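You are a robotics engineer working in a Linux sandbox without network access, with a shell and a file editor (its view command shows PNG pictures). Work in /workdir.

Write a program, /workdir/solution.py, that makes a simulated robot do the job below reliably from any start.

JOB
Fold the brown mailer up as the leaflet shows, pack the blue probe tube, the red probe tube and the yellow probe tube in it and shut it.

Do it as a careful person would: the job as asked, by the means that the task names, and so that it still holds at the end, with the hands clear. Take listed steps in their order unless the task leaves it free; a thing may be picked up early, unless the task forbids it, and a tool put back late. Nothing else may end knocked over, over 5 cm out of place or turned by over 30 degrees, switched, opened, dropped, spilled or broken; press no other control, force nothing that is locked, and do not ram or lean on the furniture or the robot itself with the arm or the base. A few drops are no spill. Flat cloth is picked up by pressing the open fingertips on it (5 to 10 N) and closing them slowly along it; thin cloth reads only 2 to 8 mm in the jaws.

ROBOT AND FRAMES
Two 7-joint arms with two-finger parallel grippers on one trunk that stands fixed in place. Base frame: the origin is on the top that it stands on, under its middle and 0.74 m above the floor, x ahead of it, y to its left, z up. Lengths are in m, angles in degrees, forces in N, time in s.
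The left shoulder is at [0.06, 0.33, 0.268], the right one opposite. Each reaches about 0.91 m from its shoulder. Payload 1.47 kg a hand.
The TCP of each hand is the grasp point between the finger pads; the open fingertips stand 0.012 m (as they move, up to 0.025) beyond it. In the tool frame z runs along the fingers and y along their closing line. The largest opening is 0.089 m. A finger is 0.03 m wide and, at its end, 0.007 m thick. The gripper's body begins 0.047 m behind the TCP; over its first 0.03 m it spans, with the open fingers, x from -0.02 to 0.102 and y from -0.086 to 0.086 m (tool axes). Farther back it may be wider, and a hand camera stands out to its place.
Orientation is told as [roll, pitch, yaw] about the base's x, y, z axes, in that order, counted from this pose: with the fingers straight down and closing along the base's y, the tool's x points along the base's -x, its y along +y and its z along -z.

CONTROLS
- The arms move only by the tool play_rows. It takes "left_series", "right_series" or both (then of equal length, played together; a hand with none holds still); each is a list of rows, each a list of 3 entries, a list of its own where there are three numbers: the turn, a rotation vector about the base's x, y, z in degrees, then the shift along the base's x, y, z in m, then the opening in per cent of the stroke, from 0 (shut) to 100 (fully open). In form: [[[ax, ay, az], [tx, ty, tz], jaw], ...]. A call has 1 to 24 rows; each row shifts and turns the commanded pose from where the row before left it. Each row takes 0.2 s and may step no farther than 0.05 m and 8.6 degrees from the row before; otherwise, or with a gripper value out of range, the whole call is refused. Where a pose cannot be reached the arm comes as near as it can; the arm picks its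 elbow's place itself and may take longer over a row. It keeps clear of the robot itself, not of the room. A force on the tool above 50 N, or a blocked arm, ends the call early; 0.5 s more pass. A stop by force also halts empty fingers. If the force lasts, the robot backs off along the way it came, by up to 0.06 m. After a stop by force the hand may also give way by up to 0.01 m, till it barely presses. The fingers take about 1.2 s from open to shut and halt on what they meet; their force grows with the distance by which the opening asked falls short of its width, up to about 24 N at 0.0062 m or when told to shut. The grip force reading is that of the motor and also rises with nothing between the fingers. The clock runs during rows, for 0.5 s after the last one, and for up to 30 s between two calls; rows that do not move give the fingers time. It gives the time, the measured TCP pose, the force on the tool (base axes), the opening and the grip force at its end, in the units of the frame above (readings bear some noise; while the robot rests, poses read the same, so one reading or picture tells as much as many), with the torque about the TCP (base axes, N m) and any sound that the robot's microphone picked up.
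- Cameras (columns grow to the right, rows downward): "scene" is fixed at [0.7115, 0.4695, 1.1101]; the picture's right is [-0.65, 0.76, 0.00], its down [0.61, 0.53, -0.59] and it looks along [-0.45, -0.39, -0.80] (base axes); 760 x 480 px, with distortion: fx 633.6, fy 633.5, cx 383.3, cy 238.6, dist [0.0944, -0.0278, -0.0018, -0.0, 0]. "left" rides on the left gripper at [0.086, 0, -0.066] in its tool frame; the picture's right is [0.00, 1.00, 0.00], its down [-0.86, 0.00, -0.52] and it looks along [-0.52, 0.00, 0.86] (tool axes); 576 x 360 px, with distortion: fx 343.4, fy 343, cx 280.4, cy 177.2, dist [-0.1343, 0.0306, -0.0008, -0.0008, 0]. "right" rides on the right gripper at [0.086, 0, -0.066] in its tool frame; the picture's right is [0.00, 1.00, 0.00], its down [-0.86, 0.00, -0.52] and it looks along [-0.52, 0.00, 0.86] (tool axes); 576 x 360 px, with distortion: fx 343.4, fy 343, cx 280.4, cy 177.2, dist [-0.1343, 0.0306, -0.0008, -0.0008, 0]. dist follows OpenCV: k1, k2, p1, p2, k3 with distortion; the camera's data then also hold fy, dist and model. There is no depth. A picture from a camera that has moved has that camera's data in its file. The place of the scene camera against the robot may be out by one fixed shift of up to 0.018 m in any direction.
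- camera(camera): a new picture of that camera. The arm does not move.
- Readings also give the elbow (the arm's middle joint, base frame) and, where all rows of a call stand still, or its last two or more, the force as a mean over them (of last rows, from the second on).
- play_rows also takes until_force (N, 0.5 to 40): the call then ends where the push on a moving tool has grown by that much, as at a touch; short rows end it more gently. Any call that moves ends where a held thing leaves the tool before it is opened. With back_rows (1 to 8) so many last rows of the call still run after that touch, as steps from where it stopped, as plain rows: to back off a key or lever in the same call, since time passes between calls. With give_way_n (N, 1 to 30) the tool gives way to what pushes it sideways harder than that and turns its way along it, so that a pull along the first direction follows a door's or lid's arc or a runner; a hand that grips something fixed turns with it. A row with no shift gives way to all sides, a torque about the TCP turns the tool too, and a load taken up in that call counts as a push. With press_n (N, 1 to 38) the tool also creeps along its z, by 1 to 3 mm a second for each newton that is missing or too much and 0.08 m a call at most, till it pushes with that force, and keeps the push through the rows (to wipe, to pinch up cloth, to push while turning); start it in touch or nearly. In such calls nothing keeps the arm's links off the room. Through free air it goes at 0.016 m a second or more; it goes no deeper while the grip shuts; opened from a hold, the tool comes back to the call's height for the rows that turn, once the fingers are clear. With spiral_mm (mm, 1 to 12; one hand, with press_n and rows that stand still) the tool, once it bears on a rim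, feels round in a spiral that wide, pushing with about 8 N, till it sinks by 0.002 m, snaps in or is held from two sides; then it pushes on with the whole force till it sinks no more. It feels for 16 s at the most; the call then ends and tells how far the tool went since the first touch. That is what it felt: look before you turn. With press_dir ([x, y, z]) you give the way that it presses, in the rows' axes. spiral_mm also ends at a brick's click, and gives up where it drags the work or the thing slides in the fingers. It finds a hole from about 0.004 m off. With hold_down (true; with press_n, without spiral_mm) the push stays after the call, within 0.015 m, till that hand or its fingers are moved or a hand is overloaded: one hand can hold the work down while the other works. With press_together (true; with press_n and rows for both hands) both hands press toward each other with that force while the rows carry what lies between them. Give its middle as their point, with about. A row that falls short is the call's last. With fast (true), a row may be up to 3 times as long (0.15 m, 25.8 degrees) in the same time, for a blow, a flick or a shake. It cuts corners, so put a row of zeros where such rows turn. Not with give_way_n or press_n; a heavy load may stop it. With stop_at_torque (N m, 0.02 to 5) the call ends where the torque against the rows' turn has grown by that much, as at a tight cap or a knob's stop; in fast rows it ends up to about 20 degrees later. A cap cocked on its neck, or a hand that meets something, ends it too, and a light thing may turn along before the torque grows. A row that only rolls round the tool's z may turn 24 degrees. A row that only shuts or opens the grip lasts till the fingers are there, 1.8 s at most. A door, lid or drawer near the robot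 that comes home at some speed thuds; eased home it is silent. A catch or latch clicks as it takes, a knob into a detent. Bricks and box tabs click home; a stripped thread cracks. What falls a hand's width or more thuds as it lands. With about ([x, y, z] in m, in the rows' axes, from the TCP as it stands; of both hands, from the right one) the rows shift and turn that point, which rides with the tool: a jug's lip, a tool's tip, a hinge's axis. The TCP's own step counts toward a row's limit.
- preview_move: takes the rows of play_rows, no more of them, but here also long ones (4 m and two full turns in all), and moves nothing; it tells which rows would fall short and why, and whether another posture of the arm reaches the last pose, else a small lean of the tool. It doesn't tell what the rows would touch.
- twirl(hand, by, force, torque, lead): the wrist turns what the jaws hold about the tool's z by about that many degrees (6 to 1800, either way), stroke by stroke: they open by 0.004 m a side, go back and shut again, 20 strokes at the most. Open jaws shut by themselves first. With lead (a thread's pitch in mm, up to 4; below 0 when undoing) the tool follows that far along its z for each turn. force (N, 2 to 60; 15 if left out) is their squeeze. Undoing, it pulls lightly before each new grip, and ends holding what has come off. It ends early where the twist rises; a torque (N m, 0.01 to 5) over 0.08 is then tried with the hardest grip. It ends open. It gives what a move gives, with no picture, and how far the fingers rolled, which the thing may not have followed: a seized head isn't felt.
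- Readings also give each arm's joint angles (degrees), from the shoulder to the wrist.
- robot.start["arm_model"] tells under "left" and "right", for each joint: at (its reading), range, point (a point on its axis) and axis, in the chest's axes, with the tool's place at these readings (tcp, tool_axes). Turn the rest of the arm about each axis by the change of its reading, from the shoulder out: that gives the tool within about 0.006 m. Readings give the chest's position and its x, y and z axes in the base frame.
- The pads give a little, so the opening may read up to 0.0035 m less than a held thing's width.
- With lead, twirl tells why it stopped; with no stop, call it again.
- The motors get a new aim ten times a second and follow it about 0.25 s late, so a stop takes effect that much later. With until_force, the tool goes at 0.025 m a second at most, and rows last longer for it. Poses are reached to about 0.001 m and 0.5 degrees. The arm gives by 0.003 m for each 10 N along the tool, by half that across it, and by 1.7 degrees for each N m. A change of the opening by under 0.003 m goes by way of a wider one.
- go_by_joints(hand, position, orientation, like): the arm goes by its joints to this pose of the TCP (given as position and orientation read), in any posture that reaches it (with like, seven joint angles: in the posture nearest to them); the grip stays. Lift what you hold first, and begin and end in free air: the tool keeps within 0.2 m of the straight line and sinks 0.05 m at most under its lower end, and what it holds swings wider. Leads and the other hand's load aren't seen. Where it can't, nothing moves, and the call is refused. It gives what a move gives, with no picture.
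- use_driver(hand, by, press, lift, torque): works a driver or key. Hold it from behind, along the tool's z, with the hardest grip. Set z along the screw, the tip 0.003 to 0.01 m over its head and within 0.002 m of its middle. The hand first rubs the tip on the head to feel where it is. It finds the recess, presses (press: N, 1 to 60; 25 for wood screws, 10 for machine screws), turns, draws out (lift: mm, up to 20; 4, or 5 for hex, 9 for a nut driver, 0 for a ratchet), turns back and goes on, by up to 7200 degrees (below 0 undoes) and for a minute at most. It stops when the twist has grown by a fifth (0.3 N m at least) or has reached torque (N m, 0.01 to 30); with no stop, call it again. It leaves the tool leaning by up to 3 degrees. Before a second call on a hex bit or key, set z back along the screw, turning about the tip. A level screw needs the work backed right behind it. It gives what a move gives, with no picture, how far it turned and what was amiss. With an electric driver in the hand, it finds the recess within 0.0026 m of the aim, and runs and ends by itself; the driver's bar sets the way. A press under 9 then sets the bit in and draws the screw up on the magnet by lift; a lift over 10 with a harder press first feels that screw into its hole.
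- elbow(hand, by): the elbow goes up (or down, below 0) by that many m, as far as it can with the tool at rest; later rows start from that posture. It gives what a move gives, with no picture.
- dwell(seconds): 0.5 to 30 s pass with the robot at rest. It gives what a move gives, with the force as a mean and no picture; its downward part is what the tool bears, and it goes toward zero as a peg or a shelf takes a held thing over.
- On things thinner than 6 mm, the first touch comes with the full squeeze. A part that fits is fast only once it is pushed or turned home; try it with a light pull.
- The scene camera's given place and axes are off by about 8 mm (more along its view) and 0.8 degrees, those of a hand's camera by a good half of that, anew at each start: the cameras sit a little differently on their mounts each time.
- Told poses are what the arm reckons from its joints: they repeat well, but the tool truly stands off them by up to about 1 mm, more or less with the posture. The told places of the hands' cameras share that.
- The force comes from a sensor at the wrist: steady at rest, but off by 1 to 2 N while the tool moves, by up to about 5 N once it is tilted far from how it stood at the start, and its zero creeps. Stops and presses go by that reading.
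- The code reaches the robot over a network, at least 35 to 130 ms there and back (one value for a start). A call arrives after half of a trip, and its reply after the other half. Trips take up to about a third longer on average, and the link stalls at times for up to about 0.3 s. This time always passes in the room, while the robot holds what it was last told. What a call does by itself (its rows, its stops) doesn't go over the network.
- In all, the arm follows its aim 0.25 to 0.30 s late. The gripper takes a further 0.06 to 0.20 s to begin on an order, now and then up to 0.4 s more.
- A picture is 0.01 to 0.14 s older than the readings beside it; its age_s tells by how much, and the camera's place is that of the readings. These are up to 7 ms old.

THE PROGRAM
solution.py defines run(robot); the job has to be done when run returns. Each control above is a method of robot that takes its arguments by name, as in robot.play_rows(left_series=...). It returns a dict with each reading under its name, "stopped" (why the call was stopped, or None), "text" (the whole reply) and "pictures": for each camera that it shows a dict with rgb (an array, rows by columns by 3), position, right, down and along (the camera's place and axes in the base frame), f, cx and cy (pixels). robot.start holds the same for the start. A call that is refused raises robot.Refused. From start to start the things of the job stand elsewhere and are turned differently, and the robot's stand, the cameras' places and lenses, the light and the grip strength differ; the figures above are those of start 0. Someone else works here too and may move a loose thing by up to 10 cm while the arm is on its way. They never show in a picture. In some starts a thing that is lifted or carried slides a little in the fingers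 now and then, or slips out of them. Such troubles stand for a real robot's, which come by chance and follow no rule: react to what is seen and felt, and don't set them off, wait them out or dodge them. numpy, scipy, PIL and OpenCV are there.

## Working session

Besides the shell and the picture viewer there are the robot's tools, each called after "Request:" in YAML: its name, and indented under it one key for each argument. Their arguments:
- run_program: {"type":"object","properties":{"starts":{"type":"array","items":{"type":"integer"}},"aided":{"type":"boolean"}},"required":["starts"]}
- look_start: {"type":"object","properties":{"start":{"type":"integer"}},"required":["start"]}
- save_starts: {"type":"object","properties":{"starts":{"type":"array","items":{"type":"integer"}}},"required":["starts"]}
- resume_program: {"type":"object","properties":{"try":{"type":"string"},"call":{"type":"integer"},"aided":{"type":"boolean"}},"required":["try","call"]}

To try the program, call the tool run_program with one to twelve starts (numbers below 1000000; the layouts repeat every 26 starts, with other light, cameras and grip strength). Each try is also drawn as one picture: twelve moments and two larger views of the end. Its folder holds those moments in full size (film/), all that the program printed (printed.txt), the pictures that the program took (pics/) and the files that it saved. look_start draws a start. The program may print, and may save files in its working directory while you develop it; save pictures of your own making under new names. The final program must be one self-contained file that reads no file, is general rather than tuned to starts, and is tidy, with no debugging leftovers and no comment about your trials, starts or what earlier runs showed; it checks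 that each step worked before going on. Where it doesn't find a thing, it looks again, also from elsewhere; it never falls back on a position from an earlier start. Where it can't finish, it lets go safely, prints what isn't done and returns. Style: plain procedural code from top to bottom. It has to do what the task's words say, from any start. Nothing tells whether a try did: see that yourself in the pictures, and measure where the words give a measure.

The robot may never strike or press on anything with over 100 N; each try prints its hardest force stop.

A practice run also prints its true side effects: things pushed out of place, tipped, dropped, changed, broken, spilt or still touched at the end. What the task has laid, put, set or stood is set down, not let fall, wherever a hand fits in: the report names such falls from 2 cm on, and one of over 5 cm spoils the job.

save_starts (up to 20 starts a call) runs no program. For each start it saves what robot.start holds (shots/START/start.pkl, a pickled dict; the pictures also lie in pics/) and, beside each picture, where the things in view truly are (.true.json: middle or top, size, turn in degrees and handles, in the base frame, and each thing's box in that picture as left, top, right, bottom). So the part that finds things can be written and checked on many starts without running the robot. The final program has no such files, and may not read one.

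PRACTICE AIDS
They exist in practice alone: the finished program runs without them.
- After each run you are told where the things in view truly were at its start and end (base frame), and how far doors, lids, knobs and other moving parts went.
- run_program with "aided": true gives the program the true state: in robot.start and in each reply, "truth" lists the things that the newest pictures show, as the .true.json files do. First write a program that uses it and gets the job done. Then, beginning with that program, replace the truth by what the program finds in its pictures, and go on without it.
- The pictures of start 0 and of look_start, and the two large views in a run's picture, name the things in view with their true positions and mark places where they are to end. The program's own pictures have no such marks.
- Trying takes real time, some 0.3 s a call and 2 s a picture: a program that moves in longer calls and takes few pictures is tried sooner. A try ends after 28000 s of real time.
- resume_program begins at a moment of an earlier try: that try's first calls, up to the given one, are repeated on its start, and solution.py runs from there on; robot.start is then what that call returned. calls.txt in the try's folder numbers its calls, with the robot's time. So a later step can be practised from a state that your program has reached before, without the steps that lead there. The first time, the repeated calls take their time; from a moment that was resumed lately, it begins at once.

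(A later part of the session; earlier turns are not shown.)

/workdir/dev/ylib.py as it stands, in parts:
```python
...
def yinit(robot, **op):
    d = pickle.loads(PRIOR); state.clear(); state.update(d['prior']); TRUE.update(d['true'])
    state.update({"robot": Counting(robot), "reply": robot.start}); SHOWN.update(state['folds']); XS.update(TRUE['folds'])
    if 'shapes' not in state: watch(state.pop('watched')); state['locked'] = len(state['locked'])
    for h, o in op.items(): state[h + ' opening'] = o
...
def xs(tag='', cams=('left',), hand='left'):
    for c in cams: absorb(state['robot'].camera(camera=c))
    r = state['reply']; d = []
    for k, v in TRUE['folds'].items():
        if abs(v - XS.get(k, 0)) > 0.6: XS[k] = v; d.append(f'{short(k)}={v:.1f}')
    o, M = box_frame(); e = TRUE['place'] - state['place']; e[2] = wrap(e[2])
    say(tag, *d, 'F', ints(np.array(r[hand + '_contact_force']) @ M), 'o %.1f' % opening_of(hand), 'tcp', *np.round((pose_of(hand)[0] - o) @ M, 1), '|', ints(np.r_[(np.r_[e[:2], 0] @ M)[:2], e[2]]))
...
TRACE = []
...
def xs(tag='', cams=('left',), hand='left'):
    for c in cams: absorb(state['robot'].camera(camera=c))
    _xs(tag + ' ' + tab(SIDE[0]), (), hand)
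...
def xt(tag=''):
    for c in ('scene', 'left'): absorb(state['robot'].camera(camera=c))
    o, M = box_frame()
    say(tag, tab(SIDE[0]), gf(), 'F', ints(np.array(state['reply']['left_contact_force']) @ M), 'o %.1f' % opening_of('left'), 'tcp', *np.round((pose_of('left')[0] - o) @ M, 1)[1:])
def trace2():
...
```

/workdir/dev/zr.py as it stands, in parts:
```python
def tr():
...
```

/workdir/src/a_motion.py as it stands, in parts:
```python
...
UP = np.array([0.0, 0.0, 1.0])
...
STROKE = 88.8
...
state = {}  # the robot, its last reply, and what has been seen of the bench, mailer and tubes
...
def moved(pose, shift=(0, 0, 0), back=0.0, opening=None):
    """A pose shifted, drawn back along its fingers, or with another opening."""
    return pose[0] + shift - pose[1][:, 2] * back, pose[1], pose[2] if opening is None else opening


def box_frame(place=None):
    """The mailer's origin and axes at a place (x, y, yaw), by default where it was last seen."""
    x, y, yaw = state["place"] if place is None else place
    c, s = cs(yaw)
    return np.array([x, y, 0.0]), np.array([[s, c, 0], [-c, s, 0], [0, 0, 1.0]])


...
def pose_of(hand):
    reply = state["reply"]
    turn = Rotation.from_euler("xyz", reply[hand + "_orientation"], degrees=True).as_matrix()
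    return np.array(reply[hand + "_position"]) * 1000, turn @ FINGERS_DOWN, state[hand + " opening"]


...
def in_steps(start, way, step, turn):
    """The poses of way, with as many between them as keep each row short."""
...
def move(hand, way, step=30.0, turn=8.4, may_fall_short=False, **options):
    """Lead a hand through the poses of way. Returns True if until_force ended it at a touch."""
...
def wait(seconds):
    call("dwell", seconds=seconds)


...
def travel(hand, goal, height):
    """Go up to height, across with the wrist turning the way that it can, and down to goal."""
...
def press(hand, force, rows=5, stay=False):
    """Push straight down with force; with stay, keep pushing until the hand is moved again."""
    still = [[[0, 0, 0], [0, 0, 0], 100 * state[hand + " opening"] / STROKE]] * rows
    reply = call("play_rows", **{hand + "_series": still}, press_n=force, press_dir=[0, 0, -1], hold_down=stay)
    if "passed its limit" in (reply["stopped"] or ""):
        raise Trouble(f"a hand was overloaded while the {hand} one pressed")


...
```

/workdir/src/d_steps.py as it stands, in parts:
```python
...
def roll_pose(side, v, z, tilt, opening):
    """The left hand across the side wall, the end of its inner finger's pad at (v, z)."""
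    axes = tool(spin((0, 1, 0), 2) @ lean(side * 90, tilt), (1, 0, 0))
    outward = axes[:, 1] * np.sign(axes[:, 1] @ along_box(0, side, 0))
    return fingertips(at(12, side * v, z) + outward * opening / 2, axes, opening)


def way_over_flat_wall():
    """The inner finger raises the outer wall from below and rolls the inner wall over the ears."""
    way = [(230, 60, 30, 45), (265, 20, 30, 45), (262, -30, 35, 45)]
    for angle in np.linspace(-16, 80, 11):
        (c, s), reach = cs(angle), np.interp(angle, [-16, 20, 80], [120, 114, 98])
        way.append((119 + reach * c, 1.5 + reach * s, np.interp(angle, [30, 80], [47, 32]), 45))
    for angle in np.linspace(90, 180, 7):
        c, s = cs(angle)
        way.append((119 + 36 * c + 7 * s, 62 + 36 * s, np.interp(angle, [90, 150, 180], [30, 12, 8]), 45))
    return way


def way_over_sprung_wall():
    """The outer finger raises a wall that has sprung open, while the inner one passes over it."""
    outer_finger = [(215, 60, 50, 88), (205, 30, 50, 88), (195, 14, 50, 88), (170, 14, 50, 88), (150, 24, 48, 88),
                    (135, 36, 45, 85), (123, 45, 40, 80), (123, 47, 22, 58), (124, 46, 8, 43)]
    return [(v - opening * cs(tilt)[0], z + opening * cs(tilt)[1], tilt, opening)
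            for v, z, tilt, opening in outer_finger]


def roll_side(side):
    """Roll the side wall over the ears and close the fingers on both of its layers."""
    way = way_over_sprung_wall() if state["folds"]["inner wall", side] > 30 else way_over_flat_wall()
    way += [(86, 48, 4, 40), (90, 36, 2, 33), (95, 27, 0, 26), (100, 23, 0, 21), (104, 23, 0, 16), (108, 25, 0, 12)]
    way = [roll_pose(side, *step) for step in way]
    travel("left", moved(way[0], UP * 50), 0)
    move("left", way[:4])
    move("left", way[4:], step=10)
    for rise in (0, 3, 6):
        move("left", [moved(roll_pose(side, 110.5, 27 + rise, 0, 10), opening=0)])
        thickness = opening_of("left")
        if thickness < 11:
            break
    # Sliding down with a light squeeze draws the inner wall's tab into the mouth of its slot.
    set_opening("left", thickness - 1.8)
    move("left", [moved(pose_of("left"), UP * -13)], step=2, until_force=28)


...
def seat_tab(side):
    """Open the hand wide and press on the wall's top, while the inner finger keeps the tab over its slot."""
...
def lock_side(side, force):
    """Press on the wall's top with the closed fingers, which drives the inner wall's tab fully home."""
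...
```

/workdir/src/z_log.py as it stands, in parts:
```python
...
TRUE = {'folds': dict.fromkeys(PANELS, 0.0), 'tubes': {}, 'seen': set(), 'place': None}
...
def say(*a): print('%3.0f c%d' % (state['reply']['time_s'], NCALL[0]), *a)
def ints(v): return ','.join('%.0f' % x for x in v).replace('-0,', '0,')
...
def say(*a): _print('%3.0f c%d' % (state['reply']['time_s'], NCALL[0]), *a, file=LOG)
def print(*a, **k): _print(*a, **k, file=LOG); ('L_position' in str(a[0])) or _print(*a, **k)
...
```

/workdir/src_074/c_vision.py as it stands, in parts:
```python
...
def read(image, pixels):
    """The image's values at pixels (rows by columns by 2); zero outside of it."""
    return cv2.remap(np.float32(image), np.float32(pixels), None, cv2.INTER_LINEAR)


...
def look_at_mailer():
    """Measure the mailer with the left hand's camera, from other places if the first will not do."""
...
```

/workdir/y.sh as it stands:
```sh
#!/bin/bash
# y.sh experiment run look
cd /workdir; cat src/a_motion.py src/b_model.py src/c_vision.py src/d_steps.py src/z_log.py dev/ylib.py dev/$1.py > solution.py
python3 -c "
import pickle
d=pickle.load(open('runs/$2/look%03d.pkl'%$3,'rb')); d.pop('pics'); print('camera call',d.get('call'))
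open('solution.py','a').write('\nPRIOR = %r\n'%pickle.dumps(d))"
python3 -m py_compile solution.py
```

Request:
resume_program:
  try: "091_start181"
  call: 117
  aided: true

```text
start 181: the program ran to its end; ended at 283 s after 34 calls; force stops 0; side effects: mailer is still touched; mailer right inner is still touched; picture: runs/093_start181/film.png
truly, at the start (base frame, m): brown mailer middle [0.286, 0.176, 0.002], turned 66.0 degrees; blue probe tube middle [0.256, -0.095, 0.009], turned -172.0 degrees; brown mailer inside top [0.282, 0.178, 0.003], turned 66.0 degrees; red probe tube middle [0.235, -0.166, 0.009], turned -177.0 degrees; yellow probe tube middle [0.231, -0.22, 0.009], turned -173.0 degrees; brown mailer right front ear middle [0.411, 0.271, 0.002], turned to -0.0 degrees (shut 90.0, open 0.0); brown mailer front wall middle [0.357, 0.145, 0.002], turned to 0.0 degrees (shut 90.0, open 0.0); brown mailer right outer wall middle [0.345, 0.313, 0.002], turned to -0.0 degrees (shut 90.0, open 0.0); brown mailer right wall top middle [0.359, 0.343, 0.002], turned to -0.0 degrees (shut 90.0, open 0.0); brown mailer right inner wall middle [0.371, 0.372, 0.002], turned to 0.0 degrees (shut 90.0, open 0.0); brown mailer right back ear middle [0.27, 0.333, 0.002], turned to 0.0 degrees (shut 90.0, open 0.0); brown mailer back wall middle [0.213, 0.208, 0.002], turned to -0.0 degrees (shut 90.0, open 0.0); brown mailer left front ear middle [0.301, 0.02, 0.002], turned to -0.0 degrees (shut 90.0, open 0.0); brown mailer left outer wall middle [0.226, 0.04, 0.002], turned to -0.0 degrees (shut 90.0, open 0.0); brown mailer right lid wing middle [0.195, 0.357, 0.002], turned to 0.0 degrees (shut 90.0, open 0.0); brown mailer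 left inner wall middle [0.2, -0.019, 0.002], turned to 0.0 degrees (shut 90.0, open 0.0)
truly, at the end (base frame, m): brown mailer middle [0.258, 0.159, 0.002], turned 1.0 degrees; blue probe tube middle [0.256, -0.095, 0.009], turned -172.0 degrees; brown mailer inside top [0.258, 0.163, 0.003], turned 1.0 degrees; red probe tube middle [0.235, -0.166, 0.009], turned -177.0 degrees; yellow probe tube middle [0.231, -0.22, 0.009], turned -173.0 degrees; brown mailer right wall top middle [0.376, 0.162, 0.062], turned to 58.9 degrees (shut 90.0, open 0.0); brown mailer right inner wall middle [0.362, 0.161, 0.038], turned to 98.7 degrees (shut 90.0, open 0.0); brown mailer right outer wall middle [0.378, 0.162, 0.031], turned to 88.5 degrees (shut 90.0, open 0.0); brown mailer right front ear middle [0.375, 0.129, 0.033], turned to 89.1 degrees (shut 90.0, open 0.0); brown mailer front wall middle [0.259, 0.105, 0.03], turned to 80.4 degrees (shut 90.0, open 0.0); brown mailer back wall middle [0.257, 0.213, 0.031], turned to 81.5 degrees (shut 90.0, open 0.0); brown mailer right lid wing middle [0.386, 0.225, 0.107], turned to 2.8 degrees (shut 90.0, open 0.0); brown mailer left front ear middle [0.122, 0.103, 0.029], turned to -0.6 degrees (shut 90.0, open 0.0); brown mailer left outer wall middle [0.109, 0.156, 0.002], turned to 0.1 degrees (shut 90.0, open 0.0); brown mailer left back ear middle [0.12, 0.21, 0.029], turned to -0.6 degrees (shut 90.0, open 0.0); brown mailer lid middle [0.257, 0.223, 0.107], turned to 0.9 degrees (shut 90.0, open 0.0)
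truly, parts that move: brown mailer right front ear turns from 90 (shut) to 0 (open) degrees: -0 at the start, -0 to 91.1 on the way, 89.1 at the end; brown mailer front wall turns from 90 (shut) to 0 (open) degrees: 0 at the start, 0 to 81.7 on the way, 80.4 at the end; brown mailer right outer wall turns from 90 (shut) to 0 (open) degrees: -0 at the start, -0 to 90.4 on the way, 88.5 at the end; brown mailer right wall top turns from 90 (shut) to 0 (open) degrees: -0 at the start, -0 to 70.8 on the way, 58.9 at the end; brown mailer right inner wall turns from 90 (shut) to 0 (open) degrees: 0 at the start, 0 to 110.9 on the way, 98.7 at the end; brown mailer right back ear turns from 90 (shut) to 0 (open) degrees: 0 at the start, 0 to 90.1 on the way, 89.1 at the end; brown mailer back wall turns from 90 (shut) to 0 (open) degrees: -0 at the start, -0 to 81.9 on the way, 81.5 at the end; brown mailer left front ear turns from 90 (shut) to 0 (open) degrees: -0 at the start, -0.7 to -0 on the way, -0.6 at the end
```

```bash
cd /workdir; cat $(ls -td runs/*_start181 | head -1)/log.txt
```

```text
263 c2 L1 262,160,1 moved 7,1,-0 ERR 3,1,0 ow+=47 wt+=44 iw+=61
263 c4 looked tab 246.00 1.50 [0.0 0.0 0.0] front=80.4 back=81.5 lid=0.9 fe+=83.1 w+=2.8 F 0,0,-1 o 88.8 tcp 18.5 168.2 239.5 | 1,-3,-0
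271 c8 4 tab 107.63 81.07 [45.9 39.5 64.9] g0.0 F 0,0,-1 o 88.8 tcp 150.6 55.4
273 c11 4 tab 107.63 81.07 [45.9 39.5 64.9] g0.1 F 0,0,-1 o 88.8 tcp 130.2 64.9
274 c14 5 tab 84.89 74.37 [62.9 39.5 64.8] g0.6 F 0,1,-2 o 85.2 tcp 115.1 75.7
275 c17 6 tab 62.91 59.31 [82.0 39.5 64.7] g0.8 F 0,1,-1 o 80.0 tcp 102.8 82.9
276 c20 7 tab 61.51 57.92 [83.4 39.5 64.7] g0.4 F 0,1,-0 o 58.4 tcp 103.5 77.7
278 c23 8 tab 65.41 45.25 [81.9 46.3 71.1] g0.8 F 0,1,-1 o 43.6 tcp 106.0 73.0
279 c26 9 tab 69.18 38.01 [82.1 39.6 85.5] g0.5 F 0,0,1 o 43.2 tcp 107.0 70.1
281 c29 10 tab 79.34 17.12 [87.2 49.2 95.7] g0.6 F 0,-1,0 o 33.5 tcp 107.7 59.6
283 c32 11 tab 89.93 8.48 [88.5 58.9 98.7] g0.1 F 0,-1,-0 o 26.8 tcp 107.8 51.7
283 c34 end tab 89.93 8.48 [88.5 58.9 98.7] fe+=89.1 be+=89.1 ow+=88.5 wt+=58.9 iw+=98.7 F 0,-1,-0 o 26.8 tcp 12.7 107.8 51.7 | 1,-4,-0
```

```bash
cd /workdir; python3 - <<'E'
p='src/d_steps.py'; s=open(p).read()
old='''        way.append((119 + 36 * c + 7 * s, 62 + 36 * s, np.interp(angle, [90, 150, 180], [30, 12, 8]), 45))
    return way
'''
new='''        way.append((119 + 36 * c + 7 * s, 62 + 36 * s, np.interp(angle, [90, 150, 180], [30, 12, 8]), 45))
    return way + [(86, 48, 4, 40), (90, 36, 2, 33)]
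'''
assert old in s; s=s.replace(old,new)
old='''    """The outer finger raises a wall that has sprung open, while the inner one passes over it."""
    outer_finger = [(215, 60, 50, 88), (205, 30, 50, 88), (195, 14, 50, 88), (170, 14, 50, 88), (150, 24, 48, 88),
                    (135, 36, 45, 85), (123, 45, 40, 80), (123, 47, 22, 58), (124, 46, 8, 43)]
'''
new='''    """The outer finger raises a wall that has sprung open and keeps it upright, while the inner one rolls it."""
    outer_finger = [(215, 60, 50, 88), (205, 30, 50, 88), (195, 14, 50, 88), (170, 14, 50, 88), (150, 24, 48, 88),
                    (135, 36, 45, 85), (121, 45, 40, 80), (119.5, 47, 22, 58), (119.5, 46, 8, 43), (120, 35, 2, 33)]
'''
assert old in s; s=s.replace(old,new)
old='''    way += [(86, 48, 4, 40), (90, 36, 2, 33), (95, 27, 0, 26), (100, 23, 0, 21), (104, 23, 0, 16), (108, 25, 0, 12)]
'''
new='''    way += [(95, 27, 0, 26), (100, 23, 0, 21), (104, 23, 0, 16), (108, 25, 0, 12)]
'''
assert old in s; s=s.replace(old,new)
open(p,'w').write(s)
E
cat > dev/y102.py <<'E'
def run(robot):
    yinit(robot, left=STROKE, right=0.0)
    look_at_mailer(); xs('looked', ('scene', 'left'))
    state['place'][0] += BIAS
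    TRACE.extend(['roll_side', 'seat_tab', 'lock_side']); trace2()
    try:
        roll_side(1); xs('rolled', ('scene', 'left')); seat_tab(1); xs('seated', ('scene', 'left')); lock_side(1, 31); xs('locked', ('scene', 'left'))
    except Trouble as t:
        say(t); xt('stop')
BIAS = 0
E
./y.sh y102 091_start181 17
```

```text
camera call 117
```

Request:
resume_program:
  try: "091_start181"
  call: 117
  aided: true

```text
start 181: the program ran to its end; ended at 275 s after 15 calls; force stops 1, the hardest at 63 N; side effects: mailer is still touched; mailer right side is still touched; mailer right inner is still touched; picture: runs/094_start181/film.png
truly, at the start (base frame, m): brown mailer middle [0.286, 0.176, 0.002], turned 66.0 degrees; blue probe tube middle [0.256, -0.095, 0.009], turned -172.0 degrees; brown mailer inside top [0.282, 0.178, 0.003], turned 66.0 degrees; red probe tube middle [0.235, -0.166, 0.009], turned -177.0 degrees; yellow probe tube middle [0.231, -0.22, 0.009], turned -173.0 degrees; brown mailer right front ear middle [0.411, 0.271, 0.002], turned to -0.0 degrees (shut 90.0, open 0.0); brown mailer front wall middle [0.357, 0.145, 0.002], turned to 0.0 degrees (shut 90.0, open 0.0); brown mailer right outer wall middle [0.345, 0.313, 0.002], turned to -0.0 degrees (shut 90.0, open 0.0); brown mailer right wall top middle [0.359, 0.343, 0.002], turned to -0.0 degrees (shut 90.0, open 0.0); brown mailer right inner wall middle [0.371, 0.372, 0.002], turned to 0.0 degrees (shut 90.0, open 0.0); brown mailer right back ear middle [0.27, 0.333, 0.002], turned to 0.0 degrees (shut 90.0, open 0.0); brown mailer back wall middle [0.213, 0.208, 0.002], turned to -0.0 degrees (shut 90.0, open 0.0); brown mailer left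 front ear middle [0.301, 0.02, 0.002], turned to -0.0 degrees (shut 90.0, open 0.0); brown mailer left outer wall middle [0.226, 0.04, 0.002], turned to -0.0 degrees (shut 90.0, open 0.0); brown mailer right lid wing middle [0.195, 0.357, 0.002], turned to 0.0 degrees (shut 90.0, open 0.0); brown mailer left inner wall middle [0.2, -0.019, 0.002], turned to 0.0 degrees (shut 90.0, open 0.0)
truly, at the end (base frame, m): brown mailer middle [0.252, 0.16, 0.002], turned 1.0 degrees; blue probe tube middle [0.256, -0.095, 0.009], turned -172.0 degrees; brown mailer inside top [0.252, 0.164, 0.003], turned 1.0 degrees; red probe tube middle [0.235, -0.166, 0.009], turned -177.0 degrees; yellow probe tube middle [0.231, -0.22, 0.009], turned -173.0 degrees; brown mailer right wall top middle [0.37, 0.162, 0.063], turned to 43.4 degrees (shut 90.0, open 0.0); brown mailer right inner wall middle [0.352, 0.162, 0.042], turned to 104.2 degrees (shut 90.0, open 0.0); brown mailer right outer wall middle [0.372, 0.162, 0.031], turned to 88.6 degrees (shut 90.0, open 0.0); brown mailer right front ear middle [0.368, 0.129, 0.033], turned to 89.1 degrees (shut 90.0, open 0.0); brown mailer right back ear middle [0.367, 0.195, 0.033], turned to 89.1 degrees (shut 90.0, open 0.0); brown mailer front wall middle [0.252, 0.107, 0.03], turned to 80.3 degrees (shut 90.0, open 0.0); brown mailer back wall middle [0.251, 0.214, 0.031], turned to 80.7 degrees (shut 90.0, open 0.0); brown mailer right lid wing middle [0.38, 0.227, 0.107], turned to 2.8 degrees (shut 90.0, open 0.0); brown mailer left front ear middle [0.115, 0.105, 0.029], turned to -0.6 degrees (shut 90.0, open 0.0); brown mailer left outer wall middle [0.103, 0.158, 0.002], turned to 0.0 degrees (shut 90.0, open 0.0);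 brown mailer left back ear middle [0.114, 0.212, 0.029], turned to -0.6 degrees (shut 90.0, open 0.0)
truly, parts that move: brown mailer right front ear turns from 90 (shut) to 0 (open) degrees: -0 at the start, -0 to 90.5 on the way, 89.1 at the end; brown mailer front wall turns from 90 (shut) to 0 (open) degrees: 0 at the start, 0 to 80.4 on the way, 80.3 at the end; brown mailer right outer wall turns from 90 (shut) to 0 (open) degrees: -0 at the start, -0 to 90.1 on the way, 88.6 at the end; brown mailer right wall top turns from 90 (shut) to 0 (open) degrees: -0 at the start, -0 to 43.4 on the way, 43.4 at the end; brown mailer right inner wall turns from 90 (shut) to 0 (open) degrees: 0 at the start, 0 to 112.4 on the way, 104.2 at the end; brown mailer right back ear turns from 90 (shut) to 0 (open) degrees: 0 at the start, 0 to 90.1 on the way, 89.1 at the end; brown mailer back wall turns from 90 (shut) to 0 (open) degrees: -0 at the start, -0 to 81.5 on the way, 80.7 at the end; brown mailer left front ear turns from 90 (shut) to 0 (open) degrees: -0 at the start, -0.6 to -0 on the way, -0.6 at the end
```

```bash
cd /workdir; cat $(ls -td runs/*_start181 | head -1)/log.txt
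```

```text
263 c2 L1 261,160,1 moved 7,1,-0 ERR 2,1,0 ow+=47 wt+=44 iw+=61
263 c4 looked tab 246.00 1.50 [0.0 0.0 0.0] front=80.4 back=81.5 lid=0.9 fe+=83.1 w+=2.8 F 0,0,-1 o 88.8 tcp 18.5 167.9 239.4 | 1,-2,-0
269 c7 roll_side tab 168.23 65.04 [0.0 39.5 64.9] g0.1 F 0,0,-1 o 88.8 tcp 195.0 152.2
271 c10 roll_side tab 107.63 81.07 [45.9 39.5 64.9] g0.0 F 0,0,-1 o 88.8 tcp 151.2 54.7
275 c13 roll_side tab 73.50 21.01 [90.1 37.4 100.1] g5.5 F 1,1,0 o 35.2 tcp 102.5 68.4
275 c13 the left hand stopped in row 16 (left hand): the force on the tool passed its limit at 63 N (the readings are from after the stop); the commanded pose is now the measured one
275 c15 stop tab 81.82 14.99 [88.6 43.4 104.2] g5.5 F 1,1,0 o 35.2 tcp 102.5 68.4
```

```bash
cd /workdir; cat > dev/y103.py <<'E'
def run(robot):
    yinit(robot, left=STROKE, right=0.0)
    look_at_mailer(); xs('looked', ('scene', 'left'))
    side = 1
    way = way_over_sprung_wall() + [(95, 27, 0, 26)]
    way = [roll_pose(side, *step) for step in way]
    travel("left", moved(way[0], UP * 50), 0)
    move("left", way[:4]); xt('4')
    poses = in_steps(pose_of("left"), way[4:], 10, 8.4)
    o, M = box_frame()
    for k, p in enumerate(poses): say(k + 1, np.round((p[0] - o) @ M, 1), p[2])
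    try:
        move("left", poses[:13], step=11, turn=8.5); xt('13'); say('R', state['reply']['right_contact_force'])
        for k in range(13, len(poses)):
            move("left", [poses[k]], step=11, turn=8.5); xt(str(k + 1)); say('R', state['reply']['right_contact_force'], TRUE['place'])
    except Trouble as t:
        say(t); xt('stop'); say(state['reply']['text'])
    xs('end', ('scene', 'left'))
E
./y.sh y103 091_start181 17
```

```text
camera call 117
```

Request:
resume_program:
  try: "091_start181"
  call: 117
  aided: true

```text
start 181: the program ran to its end; ended at 279 s after 20 calls; force stops 0; side effects: mailer is still touched; mailer right inner is still touched; picture: runs/095_start181/film.png
truly, at the start (base frame, m): brown mailer middle [0.286, 0.176, 0.002], turned 66.0 degrees; blue probe tube middle [0.256, -0.095, 0.009], turned -172.0 degrees; brown mailer inside top [0.282, 0.178, 0.003], turned 66.0 degrees; red probe tube middle [0.235, -0.166, 0.009], turned -177.0 degrees; yellow probe tube middle [0.231, -0.22, 0.009], turned -173.0 degrees; brown mailer right front ear middle [0.411, 0.271, 0.002], turned to -0.0 degrees (shut 90.0, open 0.0); brown mailer front wall middle [0.357, 0.145, 0.002], turned to 0.0 degrees (shut 90.0, open 0.0); brown mailer right outer wall middle [0.345, 0.313, 0.002], turned to -0.0 degrees (shut 90.0, open 0.0); brown mailer right wall top middle [0.359, 0.343, 0.002], turned to -0.0 degrees (shut 90.0, open 0.0); brown mailer right inner wall middle [0.371, 0.372, 0.002], turned to 0.0 degrees (shut 90.0, open 0.0); brown mailer right back ear middle [0.27, 0.333, 0.002], turned to 0.0 degrees (shut 90.0, open 0.0); brown mailer back wall middle [0.213, 0.208, 0.002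], turned to -0.0 degrees (shut 90.0, open 0.0); brown mailer left front ear middle [0.301, 0.02, 0.002], turned to -0.0 degrees (shut 90.0, open 0.0); brown mailer left outer wall middle [0.226, 0.04, 0.002], turned to -0.0 degrees (shut 90.0, open 0.0); brown mailer right lid wing middle [0.195, 0.357, 0.002], turned to 0.0 degrees (shut 90.0, open 0.0); brown mailer left inner wall middle [0.2, -0.019, 0.002], turned to 0.0 degrees (shut 90.0, open 0.0)
truly, at the end (base frame, m): brown mailer middle [0.257, 0.159, 0.002], turned 1.0 degrees; blue probe tube middle [0.256, -0.095, 0.009], turned -172.0 degrees; brown mailer inside top [0.257, 0.163, 0.003], turned 1.0 degrees; red probe tube middle [0.235, -0.166, 0.009], turned -177.0 degrees; yellow probe tube middle [0.231, -0.22, 0.009], turned -173.0 degrees; brown mailer right wall top middle [0.375, 0.162, 0.063], turned to 47.1 degrees (shut 90.0, open 0.0); brown mailer right inner wall middle [0.362, 0.162, 0.039], turned to 111.7 degrees (shut 90.0, open 0.0); brown mailer right outer wall middle [0.377, 0.162, 0.031], turned to 89.0 degrees (shut 90.0, open 0.0); brown mailer right front ear middle [0.374, 0.13, 0.032], turned to 89.2 degrees (shut 90.0, open 0.0); brown mailer front wall middle [0.259, 0.106, 0.03], turned to 81.1 degrees (shut 90.0, open 0.0); brown mailer back wall middle [0.256, 0.213, 0.031], turned to 81.5 degrees (shut 90.0, open 0.0); brown mailer right lid wing middle [0.385, 0.225, 0.107], turned to 2.8 degrees (shut 90.0, open 0.0); brown mailer left front ear middle [0.121, 0.103, 0.029], turned to -0.6 degrees (shut 90.0, open 0.0); brown mailer left outer wall middle [0.108, 0.156, 0.002], turned to 0.1 degrees (shut 90.0, open 0.0); brown mailer left back ear middle [0.119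, 0.21, 0.029], turned to -0.6 degrees (shut 90.0, open 0.0); brown mailer lid middle [0.256, 0.224, 0.107], turned to 0.9 degrees (shut 90.0, open 0.0)
truly, parts that move: brown mailer right front ear turns from 90 (shut) to 0 (open) degrees: -0 at the start, -0 to 91.5 on the way, 89.2 at the end; brown mailer front wall turns from 90 (shut) to 0 (open) degrees: 0 at the start, 0 to 81.1 on the way, 81.1 at the end; brown mailer right outer wall turns from 90 (shut) to 0 (open) degrees: -0 at the start, -0 to 89 on the way, 89 at the end; brown mailer right wall top turns from 90 (shut) to 0 (open) degrees: -0 at the start, -0 to 47.1 on the way, 47.1 at the end; brown mailer right inner wall turns from 90 (shut) to 0 (open) degrees: 0 at the start, 0 to 122.1 on the way, 111.7 at the end; brown mailer right back ear turns from 90 (shut) to 0 (open) degrees: 0 at the start, 0 to 89.2 on the way, 89.2 at the end; brown mailer back wall turns from 90 (shut) to 0 (open) degrees: -0 at the start, -0 to 81.5 on the way, 81.5 at the end; brown mailer left front ear turns from 90 (shut) to 0 (open) degrees: -0 at the start, -0.6 to -0 on the way, -0.6 at the end
```

```bash
cd /workdir; cat $(ls -td runs/*_start181 | head -1)/log.txt | cut -c1-200
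```

```text
263 c2 L1 261,160,1 moved 7,1,-0 ERR 2,1,0 ow+=47 wt+=44 iw+=61
263 c4 looked tab 246.00 1.50 [0.0 0.0 0.0] front=80.4 back=81.5 lid=0.9 fe+=83.1 w+=2.8 F 0,0,-1 o 88.8 tcp 18.5 167.9 239.4 | 1,-3,-0
271 c8 4 tab 107.63 81.07 [45.9 39.5 64.9] g0.0 F 0,1,-1 o 88.8 tcp 151.7 56.0
271 c8 1 [ 12.4 144.4  59. ] 88
271 c8 2 [ 12.3 137.1  62. ] 88
271 c8 3 [ 12.3 129.8  65. ] 88
271 c8 4 [ 12.3 122.2  70.3] 85
271 c8 5 [ 12.3 114.6  75.7] 85
271 c8 6 [ 12.4 107.4  79.1] 80
271 c8 7 [ 12.4 100.3  82.5] 80
271 c8 8 [ 12.5 100.4  80.9] 58
271 c8 9 [ 12.6 100.5  79.2] 58
271 c8 10 [ 12.7 100.6  77.5] 58
271 c8 11 [ 12.8 101.   74.9] 43
271 c8 12 [ 12.8 101.5  72.3] 43
271 c8 13 [ 12.8 102.9  66.2] 33
271 c8 14 [ 12.9 104.4  60. ] 33
271 c8 15 [ 12.9 108.   51.8] 26
275 c11 13 tab 70.86 38.43 [85.0 1.1 122.1] g13.2 F -2,-3,10 o 39.6 tcp 103.2 69.4
275 c11 R [3.1, -1.2, 19.8]
276 c12 left the tool run
277 c15 14 tab 77.88 20.62 [87.0 35.8 105.7] g1.4 F 0,-2,-0 o 33.5 tcp 104.3 59.9
277 c15 R [3.0, -1.4, 20.0] [257. 159.   1.]
279 c18 15 tab 91.94 8.87 [89.0 47.1 111.7] g0.6 F 0,-1,0 o 26.8 tcp 108.1 52.0
279 c18 R [3.0, -1.2, 19.9] [257. 159.   1.]
279 c20 end tab 91.94 8.87 [89.0 47.1 111.7] front=81.1 fe+=89.2 be+=89.2 ow+=89.0 wt+=47.1 iw+=111.7 F 0,-1,0 o 26.8 tcp 12.3 108.1 52.0 | 1,-5,-0
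```

```bash
cd /workdir; python3 - <<'E'
p='src/d_steps.py'; s=open(p).read()
old='''    """The outer finger raises a wall that has sprung open and keeps it upright, while the inner one rolls it."""
    outer_finger = [(215, 60, 50, 88), (205, 30, 50, 88), (195, 14, 50, 88), (170, 14, 50, 88), (150, 24, 48, 88),
                    (135, 36, 45, 85), (121, 45, 40, 80), (119.5, 47, 22, 58), (119.5, 46, 8, 43), (120, 35, 2, 33)]
'''
new='''    """The outer finger raises a wall that has sprung open; the inner one closes in above it, then rolls it."""
    outer_finger = [(215, 60, 50, 88), (205, 30, 50, 88), (195, 14, 50, 88), (170, 14, 50, 88), (150, 24, 48, 88),
                    (135, 36, 45, 85), (123, 45, 40, 80), (123, 47, 35, 68), (123, 49, 30, 56), (122, 50, 25, 45),
                    (121, 48, 13, 41), (121, 44, 4, 37), (122, 35, 2, 33)]
'''
assert old in s; s=s.replace(old,new)
open(p,'w').write(s)
E
./y.sh y102 091_start181 17
```

```text
camera call 117
```

Request:
resume_program:
  try: "091_start181"
  call: 117
  aided: true

```text
start 181: the program ran to its end; ended at 309 s after 67 calls; force stops 0; side effects: mailer is still touched; picture: runs/096_start181/film.png
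truly, at the start (base frame, m): brown mailer middle [0.286, 0.176, 0.002], turned 66.0 degrees; blue probe tube middle [0.256, -0.095, 0.009], turned -172.0 degrees; brown mailer inside top [0.282, 0.178, 0.003], turned 66.0 degrees; red probe tube middle [0.235, -0.166, 0.009], turned -177.0 degrees; yellow probe tube middle [0.231, -0.22, 0.009], turned -173.0 degrees; brown mailer right front ear middle [0.411, 0.271, 0.002], turned to -0.0 degrees (shut 90.0, open 0.0); brown mailer front wall middle [0.357, 0.145, 0.002], turned to 0.0 degrees (shut 90.0, open 0.0); brown mailer right outer wall middle [0.345, 0.313, 0.002], turned to -0.0 degrees (shut 90.0, open 0.0); brown mailer right wall top middle [0.359, 0.343, 0.002], turned to -0.0 degrees (shut 90.0, open 0.0); brown mailer right inner wall middle [0.371, 0.372, 0.002], turned to 0.0 degrees (shut 90.0, open 0.0); brown mailer right back ear middle [0.27, 0.333, 0.002], turned to 0.0 degrees (shut 90.0, open 0.0); brown mailer back wall middle [0.213, 0.208, 0.002], turned to -0.0 degrees (shut 90.0, open 0.0); brown mailer left front ear middle [0.301, 0.02, 0.002], turned to -0.0 degrees (shut 90.0, open 0.0); brown mailer left outer wall middle [0.226, 0.04, 0.002], turned to -0.0 degrees (shut 90.0, open 0.0); brown mailer right lid wing middle [0.195, 0.357, 0.002], turned to 0.0 degrees (shut 90.0, open 0.0); brown mailer left inner wall middle [0.2, -0.019, 0.002], turned to 0.0 degrees (shut 90.0, open 0.0)
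truly, at the end (base frame, m): brown mailer middle [0.264, 0.16, 0.002], turned 1.0 degrees; blue probe tube middle [0.256, -0.095, 0.009], turned -172.0 degrees; brown mailer inside top [0.264, 0.164, 0.003], turned 1.0 degrees; red probe tube middle [0.235, -0.166, 0.009], turned -177.0 degrees; yellow probe tube middle [0.231, -0.22, 0.009], turned -173.0 degrees; brown mailer front wall middle [0.265, 0.106, 0.031], turned to 81.3 degrees (shut 90.0, open 0.0); brown mailer back wall middle [0.263, 0.213, 0.031], turned to 81.6 degrees (shut 90.0, open 0.0); brown mailer left front ear middle [0.128, 0.104, 0.029], turned to -0.6 degrees (shut 90.0, open 0.0); brown mailer right lid wing middle [0.392, 0.225, 0.107], turned to 2.8 degrees (shut 90.0, open 0.0); brown mailer left outer wall middle [0.115, 0.157, 0.002], turned to 0.1 degrees (shut 90.0, open 0.0); brown mailer left back ear middle [0.126, 0.211, 0.029], turned to -0.6 degrees (shut 90.0, open 0.0); brown mailer right wall top middle [0.38, 0.161, 0.061], turned to 81.1 degrees (shut 90.0, open 0.0); brown mailer lid middle [0.263, 0.224, 0.107], turned to 0.9 degrees (shut 90.0, open 0.0); brown mailer left wall top middle [0.082, 0.157, 0.002], turned to -0.0 degrees (shut 90.0, open 0.0); brown mailer right outer wall middle [0.384, 0.162, 0.031], turned to 89.5 degrees (shut 90.0, open 0.0); brown mailer left lid wing middle [0.134, 0.221, 0.107], turned to 0.1 degrees (shut 90.0, open 0.0)
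truly, parts that move: brown mailer right front ear turns from 90 (shut) to 0 (open) degrees: -0 at the start, -0 to 89.6 on the way, 89.3 at the end; brown mailer front wall turns from 90 (shut) to 0 (open) degrees: 0 at the start, 0 to 81.3 on the way, 81.3 at the end; brown mailer right outer wall turns from 90 (shut) to 0 (open) degrees: -0 at the start, -0 to 90.1 on the way, 89.5 at the end; brown mailer right wall top turns from 90 (shut) to 0 (open) degrees: -0 at the start, -0 to 82.3 on the way, 81.1 at the end; brown mailer right inner wall turns from 90 (shut) to 0 (open) degrees: 0 at the start, 0 to 113.9 on the way, 97 at the end; brown mailer right back ear turns from 90 (shut) to 0 (open) degrees: 0 at the start, 0 to 89.5 on the way, 89.3 at the end; brown mailer back wall turns from 90 (shut) to 0 (open) degrees: -0 at the start, -0 to 81.6 on the way, 81.6 at the end; brown mailer left front ear turns from 90 (shut) to 0 (open) degrees: -0 at the start, -0.6 to -0 on the way, -0.6 at the end
```

```bash
cd /workdir; cat $(ls -td runs/*_start181 | head -1)/log.txt | cut -c1-200
```

```text
263 c2 L1 261,160,1 moved 7,1,-0 ERR 2,1,0 ow+=47 wt+=44 iw+=61
263 c4 looked tab 246.00 1.50 [0.0 0.0 0.0] front=80.4 back=81.5 lid=0.9 fe+=83.1 w+=2.8 F 0,0,-1 o 88.8 tcp 18.5 167.9 239.4 | 1,-3,-0
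269 c7 roll_side tab 168.23 65.04 [0.0 39.5 64.9] g0.1 F 0,0,-1 o 88.8 tcp 196.3 151.6
271 c10 roll_side tab 107.63 81.07 [45.9 39.5 64.9] g0.0 F 0,0,-2 o 88.8 tcp 151.8 55.5
276 c13 roll_side tab 109.85 2.45 [89.9 65.8 111.6] g1.1 F 0,-4,2 o 10.8 tcp 114.0 49.9
278 c16 roll_side tab 112.48 2.30 [90.0 66.4 113.5] g23.8 F 2,-4,-1 o 9.2 tcp 113.0 50.3
278 c16 thick 9.2
280 c19 roll_side tab 112.48 2.30 [90.0 66.4 113.5] g7.4 F 1,-5,-1 o 9.2 tcp 113.1 50.4
282 c22 roll_side tab 112.51 2.11 [90.0 68.1 111.9] g6.3 F 0,-8,7 o 9.2 tcp 113.3 41.6
282 c24 rolled tab 112.50 2.10 [90.0 68.2 111.8] front=79.8 fe+=89.5 be+=89.5 ow+=90.0 wt+=68.2 iw+=111.8 F 0,-8,7 o 9.2 tcp 13.4 113.3 41.6 | 0,-3,-0
282 c24 thick 9.2
284 c27 seat_tab tab 108.44 2.49 [89.7 66.5 109.6] g0.2 F 0,-1,-0 o 15.2 tcp 113.2 41.8
288 c30 seat_tab tab 112.54 2.20 [90.0 67.3 112.7] g2.4 F 0,-3,1 o 88.8 tcp 152.9 28.2
290 c33 seat_tab tab 112.44 2.21 [90.0 67.2 112.7] g3.0 F 0,-9,-2 o 88.8 tcp 153.3 28.3
291 c36 seat_tab tab 112.44 2.20 [90.0 67.3 112.6] g1.6 F 0,-2,0 o 88.4 tcp 153.0 28.3
293 c39 seat_tab tab 112.29 1.16 [89.6 76.7 103.4] g3.7 F -4,-15,29 o 89.6 tcp 151.1 20.1
296 c42 seat_tab tab 112.40 1.16 [89.6 76.7 103.5] g3.4 F 1,-19,11 o 89.2 tcp 156.0 22.6
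297 c45 seat_tab tab 111.26 1.30 [89.6 75.6 103.5] g0.2 F 0,-1,-1 o 88.0 tcp 156.7 22.4
300 c46 heard: click 31 call
300 c48 seat_tab tab 112.51 0.69 [89.5 80.7 99.7] g4.7 F -4,-13,30 o 90.0 tcp 154.7 16.7
301 c51 seat_tab tab 111.25 0.80 [89.5 79.9 99.3] g0.1 F 0,0,-1 o 87.6 tcp 146.8 100.9
301 c53 seated tab 111.25 0.80 [89.5 79.9 99.3] front=81.0 wt+=79.9 iw+=99.3 F 0,0,-1 o 87.6 tcp 10.3 146.8 100.9 | 0,3,-0
303 c56 lock_side tab 111.25 0.80 [89.5 79.9 99.3] g17.5 F 0,0,-0 o 0.0 tcp 113.0 97.3
305 c59 lock_side tab 111.25 0.83 [89.5 79.7 99.5] g17.8 F 0,-1,0 o 0.0 tcp 113.6 89.5
307 c62 lock_side tab 111.31 0.52 [89.4 82.3 97.0] g17.7 F -8,-13,31 o 0.0 tcp 113.1 86.9
309 c65 lock_side tab 110.05 0.69 [89.5 81.1 97.0] g17.9 F 0,0,-1 o 0.0 tcp 183.9 146.7
309 c67 locked tab 110.05 0.69 [89.5 81.1 97.0] wt+=81.1 iw+=97.0 F 0,0,-1 o 0.0 tcp 11.3 183.9 146.7 | 0,3,-0
```

```bash
cd /workdir; ls runs | sed 's/_start.*//' | uniq -c | awk '$1>3' | tr '\n' ' '; python3 - <<'E'
import glob,re
for d in sorted(glob.glob('runs/0[6-9]*_start*/log.txt')):
    L=open(d).read().split('\n')
    if not any('bench' in l for l in L): continue
    out=[];last=None
    for l in L:
        m=re.match(r'\s*(\d+) c(\d+) (.*)',l)
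        if not m: continue
        c=int(m.group(2))
        if 'thick' in l:
            if last is None or c-last>3: out.append('R')
            last=c
        if 'heard' in l and last: out.append('%d%s'%(c-last,'' if '31' in m.group(3) else '!'))
    print(d[5:-8],' '.join(out),end=' | ')
E
```

```text
      6 040       4 043       4 048       6 052      12 055      12 056      12 061      12 071      12 074      12 091 062_start119 R R R R | 071_start119 R 6! R 5 | 071_start130 R 5 R 2! | 071_start131 R 5 R 2! | 071_start133 R 5 R 2! | 071_start135 R 5 R 2! | 071_start136 R 5 R 2! | 071_start138 R R 5 R 4! | 071_start139 R 5 R 4! | 071_start142 R 5 R 2! | 071_start56 R 5 R 2! | 071_start69 R 5 R 5 | 071_start74 R 5 R 5 | 075_start169 R 5 R 5 | 075_start172 R 5 R 5 | 091_start180 R 5 R 5 | 091_start181 R R R R 12! R 5 | 091_start182 R 5 R 2! | 091_start183 R 5 R 5 | 091_start185 R 5 R 2! | 091_start186 R 5 R 5 | 091_start187 R 5 R 2! | 091_start188 R 5 R 2! | 091_start190 R 5 R 5 | 091_start194 R 5 R 2! | 091_start195 R 6! R 2! | 091_start197 R 5 R 5 | 
```

```bash
cd /workdir; cat z.sh; cat dev/zl.py dev/zr.py | head -50; grep -h -A2 "While" runs/091_start{180,188,183,190}/log.txt | cut -c1-250; sed -n '148,156p;312,319p' runs/091_start181/calls.txt | tr '\n' ';'
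```

```text
#!/bin/bash
# z.sh experiment pkl
cd /workdir; cat src/a_motion.py src/b_model.py src/c_vision.py src/d_steps.py src/z_log.py dev/ylib.py dev/$1.py > solution.py
python3 -c "
open('solution.py','a').write('\nPRIOR = %r\n'%open('$2','rb').read())"
python3 -m py_compile solution.py
def xl(tag='', cams=('scene', 'left', 'right')):
    for c in cams: absorb(state['robot'].camera(camera=c))
    f = TRUE['folds']; o, M = box_frame(); e = TRUE['place'] - state['place']; e[2] = wrap(e[2]); b = f['back'] or 91
    tip = (-49, 1.5) + 59 * slope(b - 90) + 95 * slope(b - 90 + f['lid']) + 53 * slope(b - 90 + f['lid'] + f['tuck'])
    say(tag, *[f"{short(k)[0]}{f[k]:.0f}" + '?' * (k not in TRUE['seen']) for k in ('front', 'back', 'lid', 'tuck')], 'tip', ints(tip),
        'F', ints(np.array(state['reply']['left_contact_force']) @ M), 'o %.1f/%.1f' % (opening_of('left'), state['left opening']), gf(), '|', ints(np.r_[(np.r_[e[:2], 0] @ M)[:2], e[2]]))
CAMS = [('left',)]
def tracel():
    global call
    inner = call
    def call(control, **a):
        r = inner(control, **a)
        m = re.search(r"stopped in row (\d+)[^\n]*", r['text'])
        if control == 'play_rows' and TRACE: xl(m.group(0)[11:70] if m else '', CAMS[0])
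        return r
def tr():
    global call
    inner = call
    def call(control, **a):
        r = inner(control, **a); o, M = box_frame()
        say(control[:5], 'L', ints(np.array(r['left_contact_force']) @ M), ints((pose_of('left')[0] - o) @ M), 'R', ints(np.array(r['right_contact_force']) @ M), *np.round((pose_of('right')[0] - o) @ M, 1),
            'T', *np.round(np.array(r['right_ft_torque']) @ M, 2), r.get('right_still pressing with'), (r['stopped'] or '')[:50])
        return r
While folding the second side: the left hand stopped in row 14 (right hand): the force on the tool passed its limit at 50 N (the readings are from after the stop); the commanded pose is now the measured one.
311 c147 in fold_side fold_ears crease_flap move move
L_position: [0.4107, 0.1486, 0.0382]; L_contact_force: [1.0, 0.2, -0.8]; R_position: [0.1777, 0.117, 0.0275]; R_contact_force: [0.4, 0.1, 0.6]
--
While folding the front wall: the right hand stopped in row 4 (right hand): the force on the tool passed its limit at 50 N (the readings are from after the stop); the commanded pose is now the measured one.
 51 c27 in fold_front_wall carry move move
L_position: [0.5098, 0.2201, 0.3299]; L_contact_force: [0.3, 0.1, 0.2]; R_position: [0.328, 0.1094, 0.0153]; R_contact_force: [0.6, -0.3, 1.8]
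--
While packing the tubes: no tube is between the right fingers.
498 c224 in pack_tubes fetch_tube grip_tube
L_position: [0.5098, 0.2194, 0.3294]; L_contact_force: [0.1, 0.1, -0.1]; R_position: [0.2445, -0.1623, 0.0345]; R_contact_force: [-0.5, 0.1, 0.5]
--
While packing the tubes: the tube slipped out of the right hand.
504 c235 in pack_tubes fetch_tube lay_tube_in
L_position: [0.5104, 0.2194, 0.3292]; L_contact_force: [0.0, -0.3, -0.3]; R_position: [0.2553, 0.1238, 0.1096]; R_contact_force: [0.0, -0.2, -0.1]
148 330.0 s go_by_joints;149 331.6 s play_rows;150 331.7 s camera;151 337.8 s play_rows;152 341.4 s play_rows;153 342.6 s play_rows;154 342.7 s camera;155 342.8 s camera;156 342.9 s camera;312 696.3 s play_rows;313 698.3 s play_rows;314 699.5 s play_rows;315 702.2 s play_rows;316 705.4 s play_rows;317 709.0 s play_rows;318 710.1 s play_rows;319 710.2 s camera;
```

```bash
cd /workdir; cat dev/zr.py > dev/y104.py; cat >> dev/y104.py <<'E'
def run(robot):
    yinit(robot, left=STROKE, right=0.0); tr()
    o, M = box_frame()
    say('start', ints(np.array(robot.start['right_contact_force']) @ M), *np.round((pose_of('right')[0] - o) @ M, 1))
    try:
        for f in FORCES: press("right", f, stay=f == FORCES[-1])
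        wait(1)
    except Trouble as t: say(t)
FORCES = (10, 20)
E
./y.sh y104 091_start181 20
```

```text
camera call 150
```

Request:
resume_program:
  try: "091_start181"
  call: 152
  aided: true

```text
start 181: the program ran to its end; ended at 346 s after 3 calls; force stops 2, the hardest at 64 N; side effects: mailer is still touched; picture: runs/097_start181/film.png
truly, at the start (base frame, m): brown mailer middle [0.286, 0.176, 0.002], turned 66.0 degrees; blue probe tube middle [0.256, -0.095, 0.009], turned -172.0 degrees; brown mailer inside top [0.282, 0.178, 0.003], turned 66.0 degrees; red probe tube middle [0.235, -0.166, 0.009], turned -177.0 degrees; yellow probe tube middle [0.231, -0.22, 0.009], turned -173.0 degrees; brown mailer right front ear middle [0.411, 0.271, 0.002], turned to -0.0 degrees (shut 90.0, open 0.0); brown mailer front wall middle [0.357, 0.145, 0.002], turned to 0.0 degrees (shut 90.0, open 0.0); brown mailer right outer wall middle [0.345, 0.313, 0.002], turned to -0.0 degrees (shut 90.0, open 0.0); brown mailer right wall top middle [0.359, 0.343, 0.002], turned to -0.0 degrees (shut 90.0, open 0.0); brown mailer right inner wall middle [0.371, 0.372, 0.002], turned to 0.0 degrees (shut 90.0, open 0.0); brown mailer right back ear middle [0.27, 0.333, 0.002], turned to 0.0 degrees (shut 90.0, open 0.0); brown mailer back wall middle [0.213, 0.208, 0.002], turned to -0.0 degrees (shut 90.0, open 0.0); brown mailer left front ear middle [0.301, 0.02, 0.002], turned to -0.0 degrees (shut 90.0, open 0.0); brown mailer left outer wall middle [0.226, 0.04, 0.002], turned to -0.0 degrees (shut 90.0, open 0.0); brown mailer right lid wing middle [0.195, 0.357, 0.002], turned to 0.0 degrees (shut 90.0, open 0.0);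 brown mailer left inner wall middle [0.2, -0.019, 0.002], turned to 0.0 degrees (shut 90.0, open 0.0)
truly, at the end (base frame, m): brown mailer middle [0.249, 0.166, 0.002], turned 0.0 degrees; blue probe tube middle [0.256, -0.095, 0.009], turned -172.0 degrees; brown mailer inside top [0.249, 0.17, 0.003], turned 0.0 degrees; red probe tube middle [0.235, -0.166, 0.009], turned -177.0 degrees; yellow probe tube middle [0.231, -0.22, 0.009], turned -173.0 degrees; brown mailer front wall middle [0.249, 0.112, 0.03], turned to 80.3 degrees (shut 90.0, open 0.0); brown mailer back wall middle [0.249, 0.22, 0.031], turned to 79.7 degrees (shut 90.0, open 0.0); brown mailer left front ear middle [0.112, 0.112, 0.029], turned to -0.6 degrees (shut 90.0, open 0.0); brown mailer left outer wall middle [0.1, 0.166, 0.002], turned to 0.1 degrees (shut 90.0, open 0.0); brown mailer left back ear middle [0.112, 0.22, 0.029], turned to -0.6 degrees (shut 90.0, open 0.0); brown mailer lid middle [0.249, 0.234, 0.106], turned to 0.8 degrees (shut 90.0, open 0.0); brown mailer left wall top middle [0.067, 0.166, 0.002], turned to 0.0 degrees (shut 90.0, open 0.0); brown mailer left lid wing middle [0.12, 0.234, 0.106], turned to 0.1 degrees (shut 90.0, open 0.0); brown mailer right lid wing middle [0.379, 0.232, 0.106], turned to 2.8 degrees (shut 90.0, open 0.0); brown mailer left inner wall middle [0.035, 0.166, 0.002], turned to -0.0 degrees (shut 90.0, open 0.0); brown mailer right front ear middle [0.366, 0.133, 0.033], turned to 86.9 degrees (shut 90.0, open 0.0)
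truly, parts that move: brown mailer right front ear turns from 90 (shut) to 0 (open) degrees: -0 at the start, -0 to 99.7 on the way, 86.9 at the end; brown mailer front wall turns from 90 (shut) to 0 (open) degrees: 0 at the start, 0 to 80.7 on the way, 80.3 at the end; brown mailer right outer wall turns from 90 (shut) to 0 (open) degrees: -0 at the start, -0 to 90.4 on the way, 50.7 at the end; brown mailer right wall top turns from 90 (shut) to 0 (open) degrees: -0 at the start, -0 to 39.5 on the way, 23.3 at the end; brown mailer right inner wall turns from 90 (shut) to 0 (open) degrees: 0 at the start, 0 to 120.7 on the way, 69.7 at the end; brown mailer right back ear turns from 90 (shut) to 0 (open) degrees: 0 at the start, 0 to 90.5 on the way, 86.3 at the end; brown mailer back wall turns from 90 (shut) to 0 (open) degrees: -0 at the start, -0 to 81.5 on the way, 79.7 at the end; brown mailer left front ear turns from 90 (shut) to 0 (open) degrees: -0 at the start, -0.6 to -0 on the way, -0.6 at the end
```

```bash
cd /workdir; cat $(ls -td runs/*_start181 | head -1)/log.txt | cut -c1-200
```

```text
341 c0 start 0,0,1 15.2 -61.2 28.6
343 c1 play_ L 1,0,-0 17,175,240 R 3,-1,10 14.4 -60.8 28.0 T -0.04 -0.21 -0.03 None 
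345 c2 play_ L 1,0,-1 17,175,240 R 7,-3,21 14.2 -60.8 27.8 T -0.13 -0.44 -0.03 20 
346 c3 dwell L 1,0,-1 17,175,240 R 7,-3,20 14.1 -60.7 27.8 T 0.0 -0.44 -0.06 20 
```

```bash
cd /workdir; sed -i 's/^FORCES = .*/FORCES = (20,)/' dev/y104.py; ./y.sh y104 091_start181 20
```

```text
camera call 150
```

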